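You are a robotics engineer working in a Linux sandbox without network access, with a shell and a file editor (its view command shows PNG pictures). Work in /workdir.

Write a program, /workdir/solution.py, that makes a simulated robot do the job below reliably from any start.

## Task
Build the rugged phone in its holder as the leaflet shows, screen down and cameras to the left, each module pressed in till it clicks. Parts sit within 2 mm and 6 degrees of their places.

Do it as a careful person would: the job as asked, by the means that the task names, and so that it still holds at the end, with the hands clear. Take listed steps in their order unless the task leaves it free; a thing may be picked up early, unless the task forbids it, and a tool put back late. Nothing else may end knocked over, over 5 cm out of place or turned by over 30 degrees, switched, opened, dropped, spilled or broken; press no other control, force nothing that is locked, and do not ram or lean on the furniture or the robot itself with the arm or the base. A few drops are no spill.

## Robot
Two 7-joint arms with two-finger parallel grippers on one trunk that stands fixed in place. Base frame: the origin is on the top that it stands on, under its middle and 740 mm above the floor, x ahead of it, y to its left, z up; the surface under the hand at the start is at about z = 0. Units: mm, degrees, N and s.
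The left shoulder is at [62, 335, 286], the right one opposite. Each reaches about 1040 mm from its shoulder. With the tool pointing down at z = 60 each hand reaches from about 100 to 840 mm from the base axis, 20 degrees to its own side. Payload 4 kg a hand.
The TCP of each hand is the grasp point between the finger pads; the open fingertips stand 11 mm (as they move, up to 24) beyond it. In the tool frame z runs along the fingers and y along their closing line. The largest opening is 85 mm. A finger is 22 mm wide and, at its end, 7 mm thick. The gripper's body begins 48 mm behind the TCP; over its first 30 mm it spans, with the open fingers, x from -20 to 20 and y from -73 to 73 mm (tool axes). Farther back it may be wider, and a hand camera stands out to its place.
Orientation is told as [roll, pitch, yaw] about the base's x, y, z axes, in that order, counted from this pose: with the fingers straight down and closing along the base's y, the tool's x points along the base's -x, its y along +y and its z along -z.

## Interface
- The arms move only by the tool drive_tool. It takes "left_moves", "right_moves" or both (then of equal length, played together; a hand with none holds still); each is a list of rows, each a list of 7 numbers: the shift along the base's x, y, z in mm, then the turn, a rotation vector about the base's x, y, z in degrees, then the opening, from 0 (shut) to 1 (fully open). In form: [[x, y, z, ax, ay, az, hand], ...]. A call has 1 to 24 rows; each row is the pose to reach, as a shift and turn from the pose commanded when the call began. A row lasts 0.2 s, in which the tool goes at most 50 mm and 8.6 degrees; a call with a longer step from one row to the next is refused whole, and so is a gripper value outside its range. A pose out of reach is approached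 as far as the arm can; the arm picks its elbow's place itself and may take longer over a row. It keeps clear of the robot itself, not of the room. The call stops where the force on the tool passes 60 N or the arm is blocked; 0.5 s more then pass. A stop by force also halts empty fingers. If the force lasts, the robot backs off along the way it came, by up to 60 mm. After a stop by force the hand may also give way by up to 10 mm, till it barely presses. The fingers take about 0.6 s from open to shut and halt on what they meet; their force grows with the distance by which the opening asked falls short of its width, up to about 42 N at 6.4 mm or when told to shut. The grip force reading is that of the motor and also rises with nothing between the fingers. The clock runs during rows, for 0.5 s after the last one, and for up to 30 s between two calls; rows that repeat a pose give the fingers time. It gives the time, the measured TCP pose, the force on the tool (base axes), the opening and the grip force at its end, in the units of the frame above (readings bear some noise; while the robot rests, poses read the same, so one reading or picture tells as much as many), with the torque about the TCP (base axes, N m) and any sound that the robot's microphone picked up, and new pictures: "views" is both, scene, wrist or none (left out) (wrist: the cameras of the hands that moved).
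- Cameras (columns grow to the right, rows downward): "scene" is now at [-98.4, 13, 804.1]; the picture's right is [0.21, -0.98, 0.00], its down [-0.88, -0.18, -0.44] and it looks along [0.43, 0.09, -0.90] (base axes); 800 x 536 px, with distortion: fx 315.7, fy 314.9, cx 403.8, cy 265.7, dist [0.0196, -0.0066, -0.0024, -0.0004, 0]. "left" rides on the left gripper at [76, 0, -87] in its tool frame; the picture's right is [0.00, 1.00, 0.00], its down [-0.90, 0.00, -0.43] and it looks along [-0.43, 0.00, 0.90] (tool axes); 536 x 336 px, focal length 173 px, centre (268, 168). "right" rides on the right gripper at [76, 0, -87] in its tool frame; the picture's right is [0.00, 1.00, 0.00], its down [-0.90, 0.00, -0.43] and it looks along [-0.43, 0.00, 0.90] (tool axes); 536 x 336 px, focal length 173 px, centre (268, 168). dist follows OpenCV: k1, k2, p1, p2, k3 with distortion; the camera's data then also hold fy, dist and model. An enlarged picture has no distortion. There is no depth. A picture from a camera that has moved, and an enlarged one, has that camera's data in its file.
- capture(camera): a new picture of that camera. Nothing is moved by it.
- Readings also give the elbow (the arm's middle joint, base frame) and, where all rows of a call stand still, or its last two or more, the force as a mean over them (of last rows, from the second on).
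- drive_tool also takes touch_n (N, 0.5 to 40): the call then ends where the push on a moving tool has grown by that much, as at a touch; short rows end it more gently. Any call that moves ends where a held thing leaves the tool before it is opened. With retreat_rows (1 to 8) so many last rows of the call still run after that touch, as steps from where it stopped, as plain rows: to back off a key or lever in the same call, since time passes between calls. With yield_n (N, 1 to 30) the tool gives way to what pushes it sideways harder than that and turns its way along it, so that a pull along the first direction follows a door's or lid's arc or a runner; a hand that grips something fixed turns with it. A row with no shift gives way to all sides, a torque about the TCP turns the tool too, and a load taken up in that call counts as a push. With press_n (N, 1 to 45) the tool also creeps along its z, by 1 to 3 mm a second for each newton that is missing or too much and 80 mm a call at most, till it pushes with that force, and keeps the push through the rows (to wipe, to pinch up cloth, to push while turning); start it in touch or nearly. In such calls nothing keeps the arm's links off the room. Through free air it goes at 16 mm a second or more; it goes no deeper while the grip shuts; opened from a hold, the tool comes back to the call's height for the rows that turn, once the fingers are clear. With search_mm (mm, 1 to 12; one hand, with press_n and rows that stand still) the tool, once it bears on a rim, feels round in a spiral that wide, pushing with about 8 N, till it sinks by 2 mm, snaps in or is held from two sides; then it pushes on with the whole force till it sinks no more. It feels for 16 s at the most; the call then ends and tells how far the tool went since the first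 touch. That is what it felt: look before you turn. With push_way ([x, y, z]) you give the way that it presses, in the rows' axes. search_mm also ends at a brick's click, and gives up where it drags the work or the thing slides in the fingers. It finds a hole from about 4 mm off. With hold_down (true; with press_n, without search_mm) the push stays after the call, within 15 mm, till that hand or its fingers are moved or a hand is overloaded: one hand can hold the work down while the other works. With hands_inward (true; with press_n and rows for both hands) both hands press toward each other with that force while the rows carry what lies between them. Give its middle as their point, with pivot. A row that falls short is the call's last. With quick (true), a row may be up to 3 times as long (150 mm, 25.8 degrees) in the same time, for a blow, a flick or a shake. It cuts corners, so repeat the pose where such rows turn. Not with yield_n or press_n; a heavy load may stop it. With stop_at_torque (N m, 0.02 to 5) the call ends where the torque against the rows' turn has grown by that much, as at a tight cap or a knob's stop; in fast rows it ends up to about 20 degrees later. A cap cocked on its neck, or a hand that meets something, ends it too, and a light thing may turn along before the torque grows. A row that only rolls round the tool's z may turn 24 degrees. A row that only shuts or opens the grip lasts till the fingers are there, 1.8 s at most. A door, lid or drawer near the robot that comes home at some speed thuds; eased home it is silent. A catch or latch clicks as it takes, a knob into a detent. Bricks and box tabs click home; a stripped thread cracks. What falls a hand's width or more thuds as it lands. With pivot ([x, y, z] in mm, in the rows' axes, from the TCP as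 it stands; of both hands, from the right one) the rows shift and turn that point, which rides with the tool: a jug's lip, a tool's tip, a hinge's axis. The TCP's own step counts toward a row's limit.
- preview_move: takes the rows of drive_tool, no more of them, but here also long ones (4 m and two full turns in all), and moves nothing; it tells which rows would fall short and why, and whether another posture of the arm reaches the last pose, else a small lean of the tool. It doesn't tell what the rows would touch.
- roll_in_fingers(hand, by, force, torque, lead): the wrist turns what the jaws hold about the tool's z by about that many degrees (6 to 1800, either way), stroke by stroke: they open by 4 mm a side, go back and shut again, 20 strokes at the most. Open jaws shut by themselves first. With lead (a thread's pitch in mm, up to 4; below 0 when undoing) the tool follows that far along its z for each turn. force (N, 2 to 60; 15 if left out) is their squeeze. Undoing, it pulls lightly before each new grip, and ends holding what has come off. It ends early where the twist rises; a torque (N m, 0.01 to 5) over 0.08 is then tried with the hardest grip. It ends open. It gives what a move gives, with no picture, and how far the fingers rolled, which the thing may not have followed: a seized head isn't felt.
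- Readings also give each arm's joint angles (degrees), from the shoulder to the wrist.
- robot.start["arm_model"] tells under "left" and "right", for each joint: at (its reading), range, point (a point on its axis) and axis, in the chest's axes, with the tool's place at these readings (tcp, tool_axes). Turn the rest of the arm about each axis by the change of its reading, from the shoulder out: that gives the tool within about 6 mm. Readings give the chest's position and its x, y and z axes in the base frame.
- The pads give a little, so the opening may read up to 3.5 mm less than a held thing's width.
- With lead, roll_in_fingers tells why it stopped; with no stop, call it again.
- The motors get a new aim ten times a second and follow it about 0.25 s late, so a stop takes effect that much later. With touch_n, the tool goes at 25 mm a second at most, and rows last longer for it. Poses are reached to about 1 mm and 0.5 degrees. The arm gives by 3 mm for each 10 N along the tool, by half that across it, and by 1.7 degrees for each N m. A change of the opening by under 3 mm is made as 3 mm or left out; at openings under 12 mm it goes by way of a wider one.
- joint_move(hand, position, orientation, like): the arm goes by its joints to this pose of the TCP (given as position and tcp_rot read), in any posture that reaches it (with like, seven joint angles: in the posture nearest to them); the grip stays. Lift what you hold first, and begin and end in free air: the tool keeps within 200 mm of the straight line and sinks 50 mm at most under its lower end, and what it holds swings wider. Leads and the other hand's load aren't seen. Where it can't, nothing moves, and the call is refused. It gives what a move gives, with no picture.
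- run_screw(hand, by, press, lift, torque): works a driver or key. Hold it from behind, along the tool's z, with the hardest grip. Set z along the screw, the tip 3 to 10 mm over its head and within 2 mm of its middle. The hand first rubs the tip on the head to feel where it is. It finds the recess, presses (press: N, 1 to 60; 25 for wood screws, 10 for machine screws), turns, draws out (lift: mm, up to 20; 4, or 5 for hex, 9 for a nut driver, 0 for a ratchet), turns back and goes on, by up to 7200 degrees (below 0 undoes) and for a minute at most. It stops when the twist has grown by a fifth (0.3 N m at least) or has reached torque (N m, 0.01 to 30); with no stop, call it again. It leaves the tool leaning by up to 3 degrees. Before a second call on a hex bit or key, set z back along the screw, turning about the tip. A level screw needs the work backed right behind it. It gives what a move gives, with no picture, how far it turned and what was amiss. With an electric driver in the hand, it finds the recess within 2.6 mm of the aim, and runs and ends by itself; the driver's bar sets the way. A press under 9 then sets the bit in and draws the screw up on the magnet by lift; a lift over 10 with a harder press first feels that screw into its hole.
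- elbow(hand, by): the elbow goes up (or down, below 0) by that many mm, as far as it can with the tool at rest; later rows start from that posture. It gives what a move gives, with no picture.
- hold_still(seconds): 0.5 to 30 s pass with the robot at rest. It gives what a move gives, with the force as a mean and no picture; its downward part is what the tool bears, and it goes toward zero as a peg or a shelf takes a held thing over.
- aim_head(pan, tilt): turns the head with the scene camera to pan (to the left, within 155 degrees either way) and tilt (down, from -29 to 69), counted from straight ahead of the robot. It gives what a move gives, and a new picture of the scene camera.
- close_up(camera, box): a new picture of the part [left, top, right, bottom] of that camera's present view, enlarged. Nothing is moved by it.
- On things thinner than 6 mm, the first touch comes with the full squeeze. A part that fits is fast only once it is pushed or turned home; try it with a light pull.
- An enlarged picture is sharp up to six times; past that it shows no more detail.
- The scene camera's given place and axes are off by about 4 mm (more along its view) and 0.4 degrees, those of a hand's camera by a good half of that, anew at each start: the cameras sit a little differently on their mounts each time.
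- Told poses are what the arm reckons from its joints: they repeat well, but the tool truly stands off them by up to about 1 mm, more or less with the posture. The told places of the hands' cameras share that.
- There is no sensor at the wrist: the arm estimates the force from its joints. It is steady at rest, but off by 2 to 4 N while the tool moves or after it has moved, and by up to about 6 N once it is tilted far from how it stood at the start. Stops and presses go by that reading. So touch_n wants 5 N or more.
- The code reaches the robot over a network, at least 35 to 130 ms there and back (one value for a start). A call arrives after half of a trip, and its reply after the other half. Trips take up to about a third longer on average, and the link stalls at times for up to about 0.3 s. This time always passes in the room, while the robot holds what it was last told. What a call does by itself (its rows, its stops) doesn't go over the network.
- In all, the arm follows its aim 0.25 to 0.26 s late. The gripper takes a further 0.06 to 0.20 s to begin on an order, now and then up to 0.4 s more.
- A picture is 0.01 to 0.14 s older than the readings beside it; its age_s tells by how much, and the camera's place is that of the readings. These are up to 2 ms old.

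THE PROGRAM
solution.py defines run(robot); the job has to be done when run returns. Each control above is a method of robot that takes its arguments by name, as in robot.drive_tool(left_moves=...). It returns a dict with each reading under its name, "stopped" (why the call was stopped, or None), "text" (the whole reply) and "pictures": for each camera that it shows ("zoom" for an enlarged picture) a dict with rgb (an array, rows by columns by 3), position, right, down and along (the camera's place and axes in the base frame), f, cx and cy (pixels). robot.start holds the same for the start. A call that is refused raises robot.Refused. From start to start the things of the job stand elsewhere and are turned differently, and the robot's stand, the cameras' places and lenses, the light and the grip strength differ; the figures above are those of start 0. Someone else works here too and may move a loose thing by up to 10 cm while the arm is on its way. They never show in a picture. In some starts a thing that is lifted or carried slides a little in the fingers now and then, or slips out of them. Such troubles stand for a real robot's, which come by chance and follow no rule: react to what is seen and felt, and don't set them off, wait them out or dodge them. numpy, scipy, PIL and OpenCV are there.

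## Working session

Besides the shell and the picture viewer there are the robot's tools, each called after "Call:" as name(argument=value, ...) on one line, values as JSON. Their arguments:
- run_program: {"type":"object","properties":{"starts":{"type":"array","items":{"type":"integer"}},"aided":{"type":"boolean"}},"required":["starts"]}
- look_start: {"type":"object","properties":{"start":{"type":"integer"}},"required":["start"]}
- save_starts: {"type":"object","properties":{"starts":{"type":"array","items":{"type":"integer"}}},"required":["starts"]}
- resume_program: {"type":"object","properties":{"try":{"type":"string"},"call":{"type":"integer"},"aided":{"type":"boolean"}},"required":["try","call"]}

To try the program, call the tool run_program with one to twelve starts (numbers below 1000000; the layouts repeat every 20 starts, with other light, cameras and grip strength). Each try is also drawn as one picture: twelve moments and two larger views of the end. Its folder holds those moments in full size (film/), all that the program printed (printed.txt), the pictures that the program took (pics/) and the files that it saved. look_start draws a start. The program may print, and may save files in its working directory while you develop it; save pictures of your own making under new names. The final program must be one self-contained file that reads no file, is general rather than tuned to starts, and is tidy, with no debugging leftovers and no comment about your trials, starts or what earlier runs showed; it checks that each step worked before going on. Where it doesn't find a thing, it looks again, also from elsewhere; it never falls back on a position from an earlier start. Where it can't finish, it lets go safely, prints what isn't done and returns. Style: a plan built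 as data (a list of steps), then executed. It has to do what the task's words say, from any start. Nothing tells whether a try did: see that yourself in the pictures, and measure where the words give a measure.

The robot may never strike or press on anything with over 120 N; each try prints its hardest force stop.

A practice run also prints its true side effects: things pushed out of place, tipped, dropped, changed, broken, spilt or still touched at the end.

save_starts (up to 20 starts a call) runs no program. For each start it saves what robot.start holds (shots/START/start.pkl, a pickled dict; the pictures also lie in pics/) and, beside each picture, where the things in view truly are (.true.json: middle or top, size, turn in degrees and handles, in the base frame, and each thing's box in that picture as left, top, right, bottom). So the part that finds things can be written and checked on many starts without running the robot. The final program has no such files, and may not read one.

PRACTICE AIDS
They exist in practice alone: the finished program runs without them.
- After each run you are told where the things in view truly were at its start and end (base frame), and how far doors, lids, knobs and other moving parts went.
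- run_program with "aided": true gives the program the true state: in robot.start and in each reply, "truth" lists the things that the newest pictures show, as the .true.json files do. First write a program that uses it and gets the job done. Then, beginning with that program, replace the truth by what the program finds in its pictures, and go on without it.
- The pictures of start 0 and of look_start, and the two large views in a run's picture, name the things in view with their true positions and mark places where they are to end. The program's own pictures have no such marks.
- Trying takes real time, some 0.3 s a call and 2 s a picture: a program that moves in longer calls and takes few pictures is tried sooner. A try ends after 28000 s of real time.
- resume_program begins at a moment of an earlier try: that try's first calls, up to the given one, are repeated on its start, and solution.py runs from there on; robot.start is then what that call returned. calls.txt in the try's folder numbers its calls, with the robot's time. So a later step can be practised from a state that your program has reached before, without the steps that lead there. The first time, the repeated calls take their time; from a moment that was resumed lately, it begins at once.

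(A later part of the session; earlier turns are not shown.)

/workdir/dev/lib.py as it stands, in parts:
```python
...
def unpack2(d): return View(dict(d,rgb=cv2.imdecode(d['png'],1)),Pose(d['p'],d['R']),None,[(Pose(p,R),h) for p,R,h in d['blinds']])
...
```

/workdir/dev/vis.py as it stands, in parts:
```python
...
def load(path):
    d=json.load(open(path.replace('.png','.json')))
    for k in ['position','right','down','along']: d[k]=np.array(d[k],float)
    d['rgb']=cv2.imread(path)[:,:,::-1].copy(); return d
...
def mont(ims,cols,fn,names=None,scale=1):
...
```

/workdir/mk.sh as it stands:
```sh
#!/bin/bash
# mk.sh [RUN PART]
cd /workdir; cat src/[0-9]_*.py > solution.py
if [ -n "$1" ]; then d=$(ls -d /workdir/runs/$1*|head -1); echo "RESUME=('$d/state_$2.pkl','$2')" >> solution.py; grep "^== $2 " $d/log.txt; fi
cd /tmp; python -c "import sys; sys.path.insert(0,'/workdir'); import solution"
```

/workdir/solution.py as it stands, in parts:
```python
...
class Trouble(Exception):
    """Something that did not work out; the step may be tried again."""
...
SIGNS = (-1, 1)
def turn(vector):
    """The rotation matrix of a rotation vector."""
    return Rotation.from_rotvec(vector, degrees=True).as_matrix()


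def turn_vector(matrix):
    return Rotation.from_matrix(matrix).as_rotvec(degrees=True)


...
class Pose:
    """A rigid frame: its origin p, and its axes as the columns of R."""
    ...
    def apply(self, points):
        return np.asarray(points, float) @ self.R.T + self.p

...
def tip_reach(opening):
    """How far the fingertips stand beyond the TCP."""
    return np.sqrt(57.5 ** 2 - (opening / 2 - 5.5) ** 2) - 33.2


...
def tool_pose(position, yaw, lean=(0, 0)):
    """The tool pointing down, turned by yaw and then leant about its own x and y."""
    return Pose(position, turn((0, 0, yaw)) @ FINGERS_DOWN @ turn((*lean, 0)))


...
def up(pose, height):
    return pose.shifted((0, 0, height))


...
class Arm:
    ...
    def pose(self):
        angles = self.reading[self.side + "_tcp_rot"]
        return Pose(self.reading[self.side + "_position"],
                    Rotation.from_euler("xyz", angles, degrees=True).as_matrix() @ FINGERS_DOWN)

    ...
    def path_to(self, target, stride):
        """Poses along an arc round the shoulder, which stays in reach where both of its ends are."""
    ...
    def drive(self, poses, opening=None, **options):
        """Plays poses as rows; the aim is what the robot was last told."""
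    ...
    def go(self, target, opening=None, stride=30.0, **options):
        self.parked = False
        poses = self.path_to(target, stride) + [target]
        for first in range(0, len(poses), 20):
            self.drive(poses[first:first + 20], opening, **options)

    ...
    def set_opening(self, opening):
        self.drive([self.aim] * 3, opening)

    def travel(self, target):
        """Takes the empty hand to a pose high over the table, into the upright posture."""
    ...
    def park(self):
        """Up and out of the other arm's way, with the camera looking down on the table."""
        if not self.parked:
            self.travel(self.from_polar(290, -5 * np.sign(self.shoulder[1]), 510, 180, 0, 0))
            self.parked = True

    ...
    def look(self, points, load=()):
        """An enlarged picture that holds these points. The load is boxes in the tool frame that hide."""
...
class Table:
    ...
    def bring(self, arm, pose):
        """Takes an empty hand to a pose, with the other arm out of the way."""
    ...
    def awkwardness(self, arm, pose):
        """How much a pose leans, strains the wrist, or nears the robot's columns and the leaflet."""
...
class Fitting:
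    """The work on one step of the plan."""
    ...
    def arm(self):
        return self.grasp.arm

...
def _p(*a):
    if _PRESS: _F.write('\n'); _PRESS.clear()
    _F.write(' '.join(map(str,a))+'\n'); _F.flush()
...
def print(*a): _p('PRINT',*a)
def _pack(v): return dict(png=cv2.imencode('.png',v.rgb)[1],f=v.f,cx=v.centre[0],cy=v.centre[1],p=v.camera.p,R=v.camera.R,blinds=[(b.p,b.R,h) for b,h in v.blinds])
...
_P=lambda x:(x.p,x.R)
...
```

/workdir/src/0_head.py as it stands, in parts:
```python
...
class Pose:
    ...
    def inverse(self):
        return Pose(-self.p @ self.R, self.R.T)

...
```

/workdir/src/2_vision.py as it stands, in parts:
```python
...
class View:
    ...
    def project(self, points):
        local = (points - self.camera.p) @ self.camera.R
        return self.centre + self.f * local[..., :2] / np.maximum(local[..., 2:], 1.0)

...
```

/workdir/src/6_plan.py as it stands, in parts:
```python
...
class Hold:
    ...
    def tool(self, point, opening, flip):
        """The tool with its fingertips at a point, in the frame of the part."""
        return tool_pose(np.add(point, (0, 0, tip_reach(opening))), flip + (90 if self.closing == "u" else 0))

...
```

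View /workdir/pics/a.png

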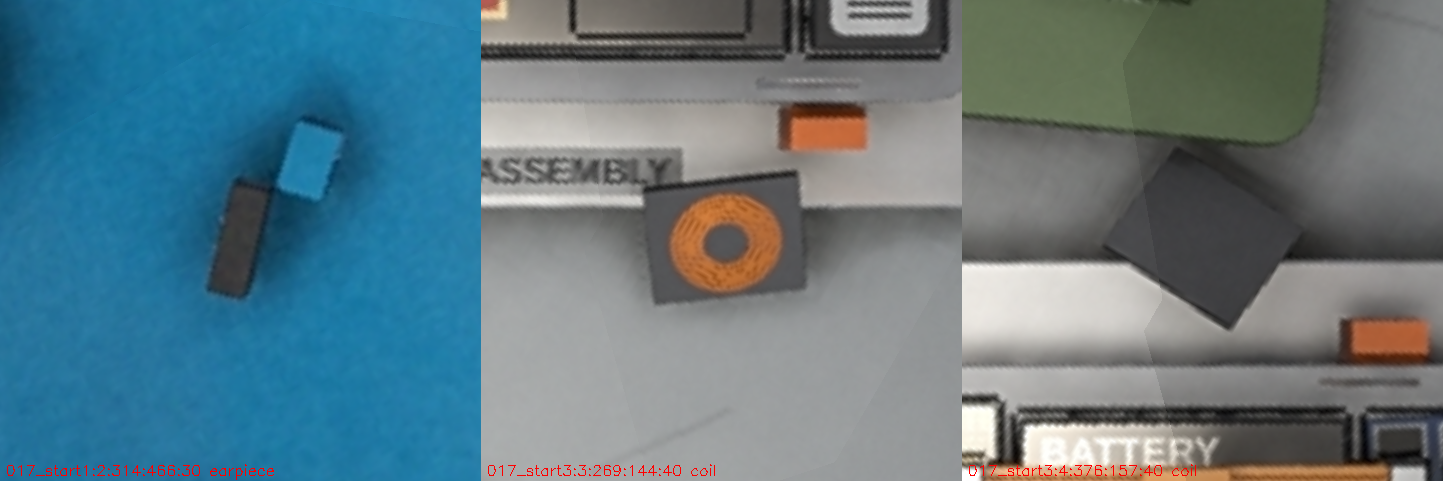

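```bash
cd /workdir/dev; python layouts.py; python - <<'E'
import pickle,numpy as np
np.set_printoptions(precision=2,suppress=True)
s=pickle.load(open('/workdir/shots/15/start.pkl','rb'))
m=s['arm_model']['left']
for k in m: print(k,np.array(m[k]).tolist() if k in('range','at') else '')
print(s['arm_model']['right']['range'])
E
cd ..; ./mk.sh 017_start0 board; cat >> solution.py <<'E'
def _exp(self):
    T=self.table; L,R=T.arms
    def probe(arm,name,p,z):
        t=tool_pose((p[0],p[1],z+tip_reach(0)),T.phone.yaw)
        t=min([t,t@Pose(R=turn((0,0,180)))],key=lambda t:T.awkwardness(arm,t))
        T.bring(arm,up(t,30)); arm.set_opening(0); arm.go(up(t,6)); o=[]
        for d in (4,2,0,-2,-4):
            arm.drive([up(t,d)]*3); o.append('%.1f'%(arm.pose.p[2]-tip_reach(0)))
        _p('PROBE',name,z,o); arm.go(up(t,40))
    st=T.stands
    probe(L,'table',T.phone.apply((0,-72,0)),0)
    probe(L,'leftmat',(st['antenna'].p+st['large'].p)/2,3)
    probe(L,'pedestal',st['antenna'].p,13)
    probe(L,'plate',T.phone.apply((0,-44,0)),6)
    probe(L,'guide',T.phone.apply((-52,-41,0)),25)
    probe(L,'standmat',st['frame'].p,3)
    probe(L,'standrib',st['frame'].apply((45,0,0)),13)
    L.park()
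    probe(R,'rightmat',(st['board'].p+st['coil'].p)/2+(3,-8,0),3)
    # side view of the right hand
    R.travel(tool_pose((430,-120,200),90)); R.set_opening(30)
    L.travel(Pose((430,200,260),turn((-80,0,0))@tool_pose((0,0,0),90).R))
    V=[]
    for yaw in (180,90):
        R.go(tool_pose((430,-120,200),yaw))
        v=L.look(R.pose.apply([(100*i,100*j,k) for i in SIGNS for j in SIGNS for k in (30,-200)])); V.append((_pack(v),_P(R.pose)))
    pickle.dump(V,open('hand.pkl','wb'))
    L.park(); R.travel(tool_pose((330,200,125),90))
    def prev(arm,t):
        ps=arm.path_to(t,60)[-20:]
        rows=[[*map(float,p.p-arm.aim.p),*map(float,turn_vector(p.R@arm.aim.R.T)),0.4] for p in ps]
        return arm.robot.preview_move(right_moves=rows)
    r=prev(R,tool_pose((140,300,40),90)); _p({k:v for k,v in r.items() if k not in('pictures',)})
    r=prev(R,tool_pose((300,200,40),90)); _p({k:v for k,v in r.items() if k not in('pictures',)})
    raise Trouble('done')
Fitting.carry_out=_exp
E
```

```text
0 loudspeaker:210/484 card:174/536 large:207/589 medium:138/640 phone:543/213 charging:616/170 link:229/531 ribbon:666/241 camera:679/173 earpiece:200/641 vibration:148/588
1 loudspeaker:132/720 link:209/767!! fingerprint:187/721!! card:166/771!! vibration:208/824!!
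2 earpiece:189/644 charge:244/681 card:226/523 large:221/602 medium:140/610 phone:597/173 charging:670/150 ribbon:717/232 camera:734/175!! vibration:181/566
3 camera:457/235
4 vibration:217/666 loudspeaker:229/562 card:217/614 medium:229/718 charging:603/214 camera:657/182
5 phone:616/172 charging:692/171 camera:754/209!!
6 earpiece:186/671 charge:242/713 card:219/552 large:216/632 medium:135/632 phone:612/236 charging:684/221 vibration:174/591 camera:748/244!!
7 loudspeaker:141/752!! card:189/801!! small:223/718 charging:455/240 link:212/777!! camera:517/205 fingerprint:176/733!! vibration:239/850!!
8 loudspeaker:237/537 card:230/589 phone:588/174 charging:664/176 vibration:234/641 camera:724/214!!
9 screen:448/232 earpiece:140/522 antenna:164/542 charge:113/571 copper:215/517 large:184/490 medium:185/476 charging:699/242 link:236/459 vibration:220/441
10 earpiece:217/691 card:236/572 large:243/653 medium:162/652 phone:638/230 charging:710/225 vibration:196/611
11 vibration:176/599 earpiece:180/680 main:615/243 charge:234/727!! card:222/566 large:214/646 medium:133/635 phone:611/160 charging:687/160 camera:748/200!!
12 loudspeaker:226/689 card:214/731!! medium:227/819!! charging:462/229 camera:525/185 vibration:214/775!!
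13 earpiece:210/678 card:238/559 large:239/640 medium:158/638 phone:577/235 charging:617/164 ribbon:698/198 vibration:195/598 camera:667/125 grip:741/242!!
14 vibration:218/811!! loudspeaker:129/713 card:171/761!! small:230/679 link:205/738!! fingerprint:175/693 camera:486/220
15 camera:646/217
16 loudspeaker:228/665 camera:668/229
17 vibration:167/756!! loudspeaker:118/653 card:135/704 large:215/753!! medium:207/808!! small:242/652 link:189/695 fingerprint:180/649 camera:524/217
18 vibration:208/812!! loudspeaker:136/708 card:168/760!! link:213/753!! fingerprint:193/707
19 earpiece:243/720 main:608/230 loudspeaker:243/552 card:212/599 medium:181/695 phone:627/147 charging:701/174 vibration:190/647 camera:757/225!!
at [-10.99, 33.46, -50.25, 81.04, 25.76, 77.36, 139.88]
range [[-175.0, 175.0], [-126.0, 126.0], [-175.0, 175.0], [2.0, 145.0], [-175.0, 175.0], [-117.0, 117.0], [-175.0, 175.0]]
point 
axis 
slides 
tcp 
tool_axes 
[[-175.0, 175.0], [-126.0, 126.0], [-175.0, 175.0], [2.0, 145.0], [-175.0, 175.0], [-117.0, 117.0], [-175.0, 175.0]]
== board call 159 real 237
```

Call:
resume_program(try="017_start0", call=159)

```text
start 0: the program ran to its end; ended at 364 s after 83 calls; force stops 0; side effects: none; picture: runs/018_start0/film.png
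truly, at the start (base frame, mm): screen frame middle [247.0, -41.0, 16.0], turned -91.0 degrees; antenna block middle [302.0, 216.0, 16.0], turned -111.0 degrees; main board middle [304.0, -188.0, 16.0], turned -88.0 degrees; charge board middle [314.0, 267.0, 16.0], turned -99.0 degrees; loudspeaker middle [157.0, 144.0, 16.0], turned -102.0 degrees; copper shield middle [290.0, 165.0, 15.0], turned -106.0 degrees; card module middle [169.0, 195.0, 15.0], turned -98.0 degrees; large camera middle [241.0, 231.0, 17.0], turned -105.0 degrees; medium camera middle [193.0, 296.0, 16.0], turned -111.0 degrees; small camera middle [277.0, 115.0, 16.0], turned -103.0 degrees; phone cell middle [220.0, -189.0, 17.0], turned -90.0 degrees; charging coil middle [218.0, -265.0, 14.0], turned -87.0 degrees; red power link middle [228.0, 174.0, 17.0], turned -104.0 degrees; orange bridge ribbon middle [298.0, -292.0, 17.0], turned -91.0 degrees; green back cover middle [460.0, -107.0, 7.0], turned -91.0 degrees; camera window middle [233.0, -327.0, 15.0], turned -85.0 degrees
truly, at the end (base frame, mm): screen frame middle [373.0, -20.0, 23.0], turned -90.0 degrees; antenna block middle [390.0, 48.0, 27.0], turned -90.0 degrees; main board middle [304.0, -188.0, 16.0], turned -88.0 degrees; charge board middle [314.0, 267.0, 16.0], turned -99.0 degrees; loudspeaker middle [157.0, 144.0, 16.0], turned -102.0 degrees; copper shield middle [290.0, 165.0, 15.0], turned -106.0 degrees; card module middle [169.0, 195.0, 15.0], turned -98.0 degrees; large camera middle [241.0, 231.0, 17.0], turned -105.0 degrees; medium camera middle [193.0, 296.0, 16.0], turned -111.0 degrees; small camera middle [277.0, 115.0, 16.0], turned -103.0 degrees; phone cell middle [220.0, -189.0, 17.0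], turned -90.0 degrees; charging coil middle [218.0, -265.0, 14.0], turned -87.0 degrees; red power link middle [228.0, 174.0, 17.0], turned -104.0 degrees; orange bridge ribbon middle [298.0, -292.0, 17.0], turned -91.0 degrees; green back cover middle [460.0, -107.0, 7.0], turned -91.0 degrees; camera window middle [233.0, -327.0, 15.0], turned -85.0 degrees
```

```bash
cd /workdir/dev; cut -c1-900 ../runs/018_start0/log.txt; python - <<'E'
from lib import *
from vis import grid as vgrid
V=pickle.load(open('/workdir/runs/018_start0/hand.pkl','rb')); ims=[]
for k,(d,t) in enumerate(V):
    v=unpack2(d); tool=Pose(*t); res=.4; w,h=260,280
    xs=(np.arange(int(w/res))+.5)*res-w/2; zs=(np.arange(int(h/res))+.5)*res-h/2-100
    X,Z=np.meshgrid(xs,zs); ax=np.abs(tool.R[0,:2]).argmax(); P=np.zeros(X.shape+(3,)); P[...,ax]=X; P[...,2]=Z
    q=v.project(tool.apply(P)).astype(np.float32)-.5
    ims.append(vgrid(cv2.remap(v.rgb,q[...,0],q[...,1],cv2.INTER_CUBIC),res,20)); print(ax,tool.inverse().apply(v.camera.p))
mont(ims,2,'../pics/a.png')
E
```

```text
== board call 159 real 149
PROBE table 0 ['3.6', '1.6', '0.6', '-0.1', '-0.1']
PROBE leftmat 3 ['7.1', '5.2', '4.8', '4.8', '4.8']
PROBE pedestal 13 ['17.0', '15.0', '13.0', '12.7', '12.7']
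PROBE plate 6 ['10.0', '8.0', '8.0', '7.9', '7.9']
PROBE guide 25 ['28.8', '26.6', '24.7', '23.2', '23.1']
PROBE standmat 3 ['7.1', '5.1', '4.8', '4.8', '4.8']
PROBE standrib 13 ['17.1', '14.9', '12.9', '12.7', '12.7']
STOPPED 357.2 drive_tool ['run', '<lambda>', '_exp', 'probe', 'drive'] head pan, tilt: [11.9, 63.6] [array([ 264., -233.,   30.])]
PRINT Stopped at the main board: the right arm did not finish a move: out of reach. Not fitted: main board, loudspeaker, charge board, card module, copper shield, small camera, medium camera, large camera, cell, bridge ribbon, power link, charging coil, back cover, finger grip, fingerprint reader, camera window
END real 236Traceback (most recent call last):
  File "<stdin>", line 3, in <module>
FileNotFoundError: [Errno 2] No such file or directory: '/workdir/runs/018_start0/hand.pkl'
```

View /workdir/pics/a.png

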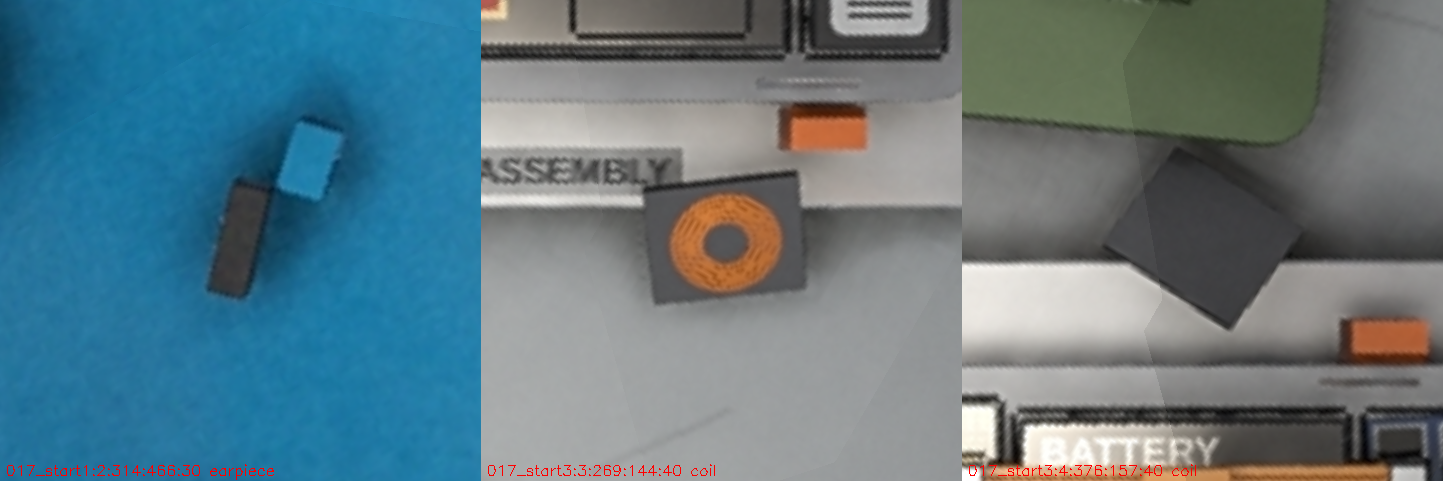

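```bash
cd /workdir; sed -i -e '/^    probe(/d' solution.py; python - <<'E'
p='/workdir/solution.py'; s=open(p).read()
s=s.replace("    r=prev(R,tool_pose((140,300,40),90))","""    for yaw in (90,180,135):
      R.go(tool_pose((330,200,125),yaw))
      for z in (40,125):
        o=[]
        for ang in (-80,-45,-10):
            for d in range(200,80,-10):
                t=tool_pose((60+d*np.cos(np.radians(ang)),330+d*np.sin(np.radians(ang)),z),yaw)
                r=prev(R,t)
                if 'short' in r['text'] and 'No row' not in r['text'] and 'no row' not in r['text']: break
            o.append((ang,d))
        _p('LIMIT',yaw,z,o)
    r=prev(R,tool_pose((140,300,40),90))""")
open(p,'w').write(s)
E
```

```text
(no output)
```

Call:
resume_program(try="017_start0", call=159)

```text
start 0: the program crashed; ended at 282 s after 12 calls; force stops 0; side effects: none; picture: runs/019_start0/film.png
truly, at the start (base frame, mm): screen frame middle [247.0, -41.0, 16.0], turned -91.0 degrees; antenna block middle [302.0, 216.0, 16.0], turned -111.0 degrees; main board middle [304.0, -188.0, 16.0], turned -88.0 degrees; charge board middle [314.0, 267.0, 16.0], turned -99.0 degrees; loudspeaker middle [157.0, 144.0, 16.0], turned -102.0 degrees; copper shield middle [290.0, 165.0, 15.0], turned -106.0 degrees; card module middle [169.0, 195.0, 15.0], turned -98.0 degrees; large camera middle [241.0, 231.0, 17.0], turned -105.0 degrees; medium camera middle [193.0, 296.0, 16.0], turned -111.0 degrees; small camera middle [277.0, 115.0, 16.0], turned -103.0 degrees; phone cell middle [220.0, -189.0, 17.0], turned -90.0 degrees; charging coil middle [218.0, -265.0, 14.0], turned -87.0 degrees; red power link middle [228.0, 174.0, 17.0], turned -104.0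 degrees; orange bridge ribbon middle [298.0, -292.0, 17.0], turned -91.0 degrees; green back cover middle [460.0, -107.0, 7.0], turned -91.0 degrees; camera window middle [233.0, -327.0, 15.0], turned -85.0 degrees
truly, at the end (base frame, mm): screen frame middle [373.0, -20.0, 23.0], turned -90.0 degrees; main board middle [304.0, -188.0, 16.0], turned -88.0 degrees; charge board middle [314.0, 267.0, 16.0], turned -99.0 degrees; loudspeaker middle [157.0, 144.0, 16.0], turned -102.0 degrees; copper shield middle [290.0, 165.0, 15.0], turned -106.0 degrees; card module middle [169.0, 195.0, 15.0], turned -98.0 degrees; large camera middle [241.0, 231.0, 17.0], turned -105.0 degrees; medium camera middle [193.0, 296.0, 16.0], turned -111.0 degrees; small camera middle [277.0, 115.0, 16.0], turned -103.0 degrees; phone cell middle [220.0, -189.0, 17.0], turned -90.0 degrees; charging coil middle [218.0, -265.0, 14.0], turned -87.0 degrees; red power link middle [228.0, 174.0, 17.0], turned -104.0 degrees; orange bridge ribbon middle [298.0, -292.0, 17.0], turned -91.0 degrees; green back cover middle [460.0, -107.0, 7.0], turned -91.0 degrees; camera window middle [233.0, -327.0, 15.0], turned -85.0 degrees; fingerprint reader middle [217.0, 129.0, 15.0], turned -110.0 degrees
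Traceback (most recent call last):
  File "solution.py", line 1479, in run
    _run(Spy()); _p('END real',round(_time.time()-_T0))
    ~~~~^^^^^^^
  File "solution.py", line 1390, in run
    Fitting(table, to_do[0]).carry_out()
    ~~~~~~~~~~~~~~~~~~~~~~~~~~~~~~~~~~^^
  File "solution.py", line 1463, in <lambda>
    Fitting.carry_out=lambda self: None if self.step.part in done else _co(self)
                                                                       ~~~^^^^^^
  File "solution.py", line 1512, in _exp
    r=prev(R,t)
  File "solution.py", line 1504, in prev
    return arm.robot.preview_move(right_moves=rows)
           ~~~~~~~~~~~~~~~~~~~~~~^^^^^^^^^^^^^^^^^^
  File "solution.py", line 1475, in call
    if r.get('stopped') or 'reach' in r['text'] or 'short' in r['text']: _p('STOPPED',r.get('time_s'),k,names[-6:-1],str(r['stopped'])[:70] if r['stopped'] else r['text'].split('\n')[-1][:200],[np.round(r[h+'_position']) for h in('left','right') if r[h+'_position'][2]<300])
                                                                                                                                                                                                                                                         ~^^^^^^^^^^^^^^^
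KeyError: 'left_position'
```

```bash
cd /workdir/dev; cut -c1-900 ../runs/019_start0/log.txt; python - <<'E'
from lib import *
from vis import grid as vgrid
V=pickle.load(open('/workdir/runs/019_start0/hand.pkl','rb')); ims=[]
for k,(d,t) in enumerate(V):
    v=unpack2(d); tool=Pose(*t); res=.4; w,h=260,280
    xs=(np.arange(int(w/res))+.5)*res-w/2; zs=(np.arange(int(h/res))+.5)*res-h/2-100
    X,Z=np.meshgrid(xs,zs); ax=np.abs(tool.R[0,:2]).argmax(); P=np.zeros(X.shape+(3,)); P[...,ax]=X; P[...,2]=Z
    q=v.project(tool.apply(P)).astype(np.float32)-.5
    ims.append(vgrid(cv2.remap(v.rgb,q[...,0],q[...,1],cv2.INTER_CUBIC),res,20)); print(ax,tool.inverse().apply(v.camera.p))
mont(ims,2,'../pics/a.png')
E
cd ..; sed -i "s/                if r.get('stopped') or 'reach' in r\['text'\]/                if k=='preview_move': return r\n&/" src/9_debug.py solution.py; python - <<'E'
p='/workdir/solution.py'; s=open(p).read()
a=s.index("    # side view"); b=s.index("    L.park(); R.travel(tool_pose((330")
s=s[:a]+s[b:]
s=s.replace("if 'short' in r['text'] and 'No row' not in r['text'] and 'no row' not in r['text']: break","if d==200 and not o and z==40 and yaw==90: good=r['text']; _p(r)\n                if len(r['text'])>len(good)+30: break")
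open(p,'w').write(s)
E
```

```text
== board call 159 real 1
0 [   0.99 -389.59 -150.51]
1 [-390.09   -1.26 -150.3 ]
```

View /workdir/pics/a.png

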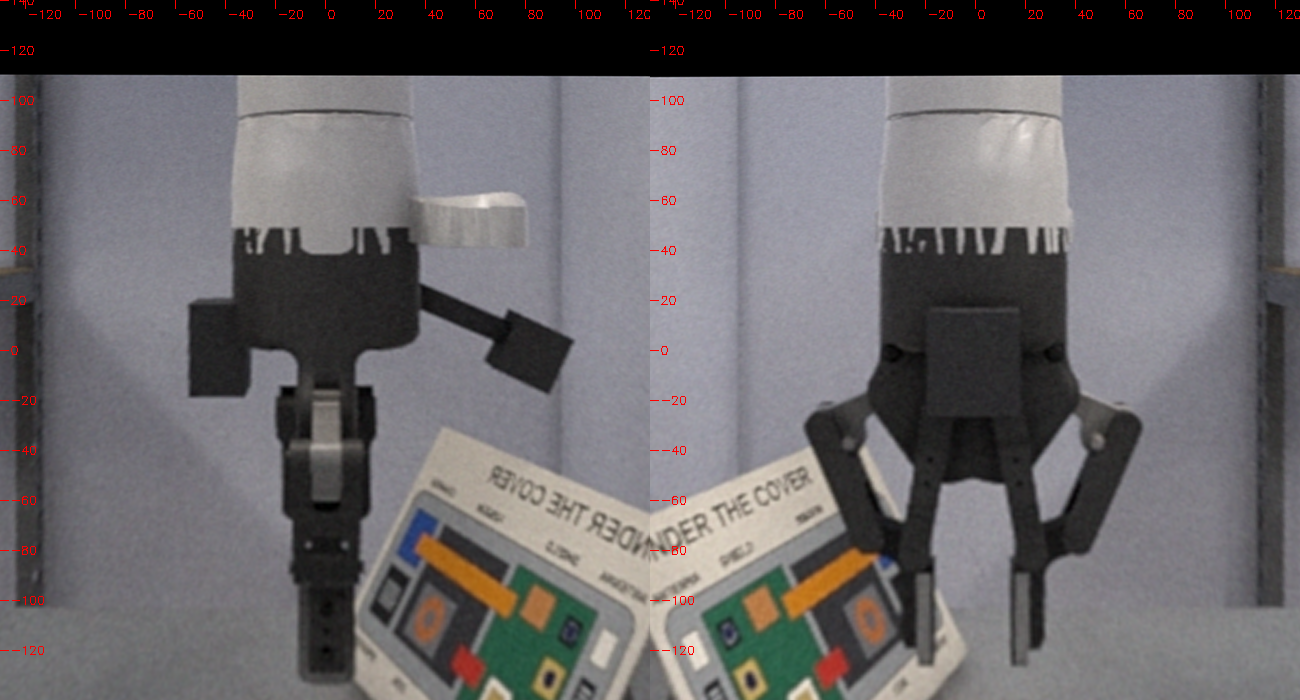

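Call:
resume_program(try="017_start0", call=159)

```text
start 0: the program ran to its end; ended at 281 s after 201 calls; force stops 0; side effects: none; picture: runs/020_start0/film.png
truly, at the start (base frame, mm): screen frame middle [247.0, -41.0, 16.0], turned -91.0 degrees; antenna block middle [302.0, 216.0, 16.0], turned -111.0 degrees; main board middle [304.0, -188.0, 16.0], turned -88.0 degrees; charge board middle [314.0, 267.0, 16.0], turned -99.0 degrees; loudspeaker middle [157.0, 144.0, 16.0], turned -102.0 degrees; copper shield middle [290.0, 165.0, 15.0], turned -106.0 degrees; card module middle [169.0, 195.0, 15.0], turned -98.0 degrees; large camera middle [241.0, 231.0, 17.0], turned -105.0 degrees; medium camera middle [193.0, 296.0, 16.0], turned -111.0 degrees; small camera middle [277.0, 115.0, 16.0], turned -103.0 degrees; phone cell middle [220.0, -189.0, 17.0], turned -90.0 degrees; charging coil middle [218.0, -265.0, 14.0], turned -87.0 degrees; red power link middle [228.0, 174.0, 17.0], turned -104.0 degrees; orange bridge ribbon middle [298.0, -292.0, 17.0], turned -91.0 degrees; green back cover middle [460.0, -107.0, 7.0], turned -91.0 degrees; camera window middle [233.0, -327.0, 15.0], turned -85.0 degrees
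truly, at the end (base frame, mm): screen frame middle [373.0, -20.0, 23.0], turned -90.0 degrees; main board middle [304.0, -188.0, 16.0], turned -88.0 degrees; charge board middle [314.0, 267.0, 16.0], turned -99.0 degrees; loudspeaker middle [157.0, 144.0, 16.0], turned -102.0 degrees; copper shield middle [290.0, 165.0, 15.0], turned -106.0 degrees; card module middle [169.0, 195.0, 15.0], turned -98.0 degrees; large camera middle [241.0, 231.0, 17.0], turned -105.0 degrees; medium camera middle [193.0, 296.0, 16.0], turned -111.0 degrees; phone cell middle [220.0, -189.0, 17.0], turned -90.0 degrees; charging coil middle [218.0, -265.0, 14.0], turned -87.0 degrees; red power link middle [228.0, 174.0, 17.0], turned -104.0 degrees; orange bridge ribbon middle [298.0, -292.0, 17.0], turned -91.0 degrees; green back cover middle [460.0, -107.0, 7.0], turned -91.0 degrees; camera window middle [233.0, -327.0, 15.0], turned -85.0 degrees; orange finger grip middle [350.0, -291.0, 15.0], turned -88.0 degrees
```

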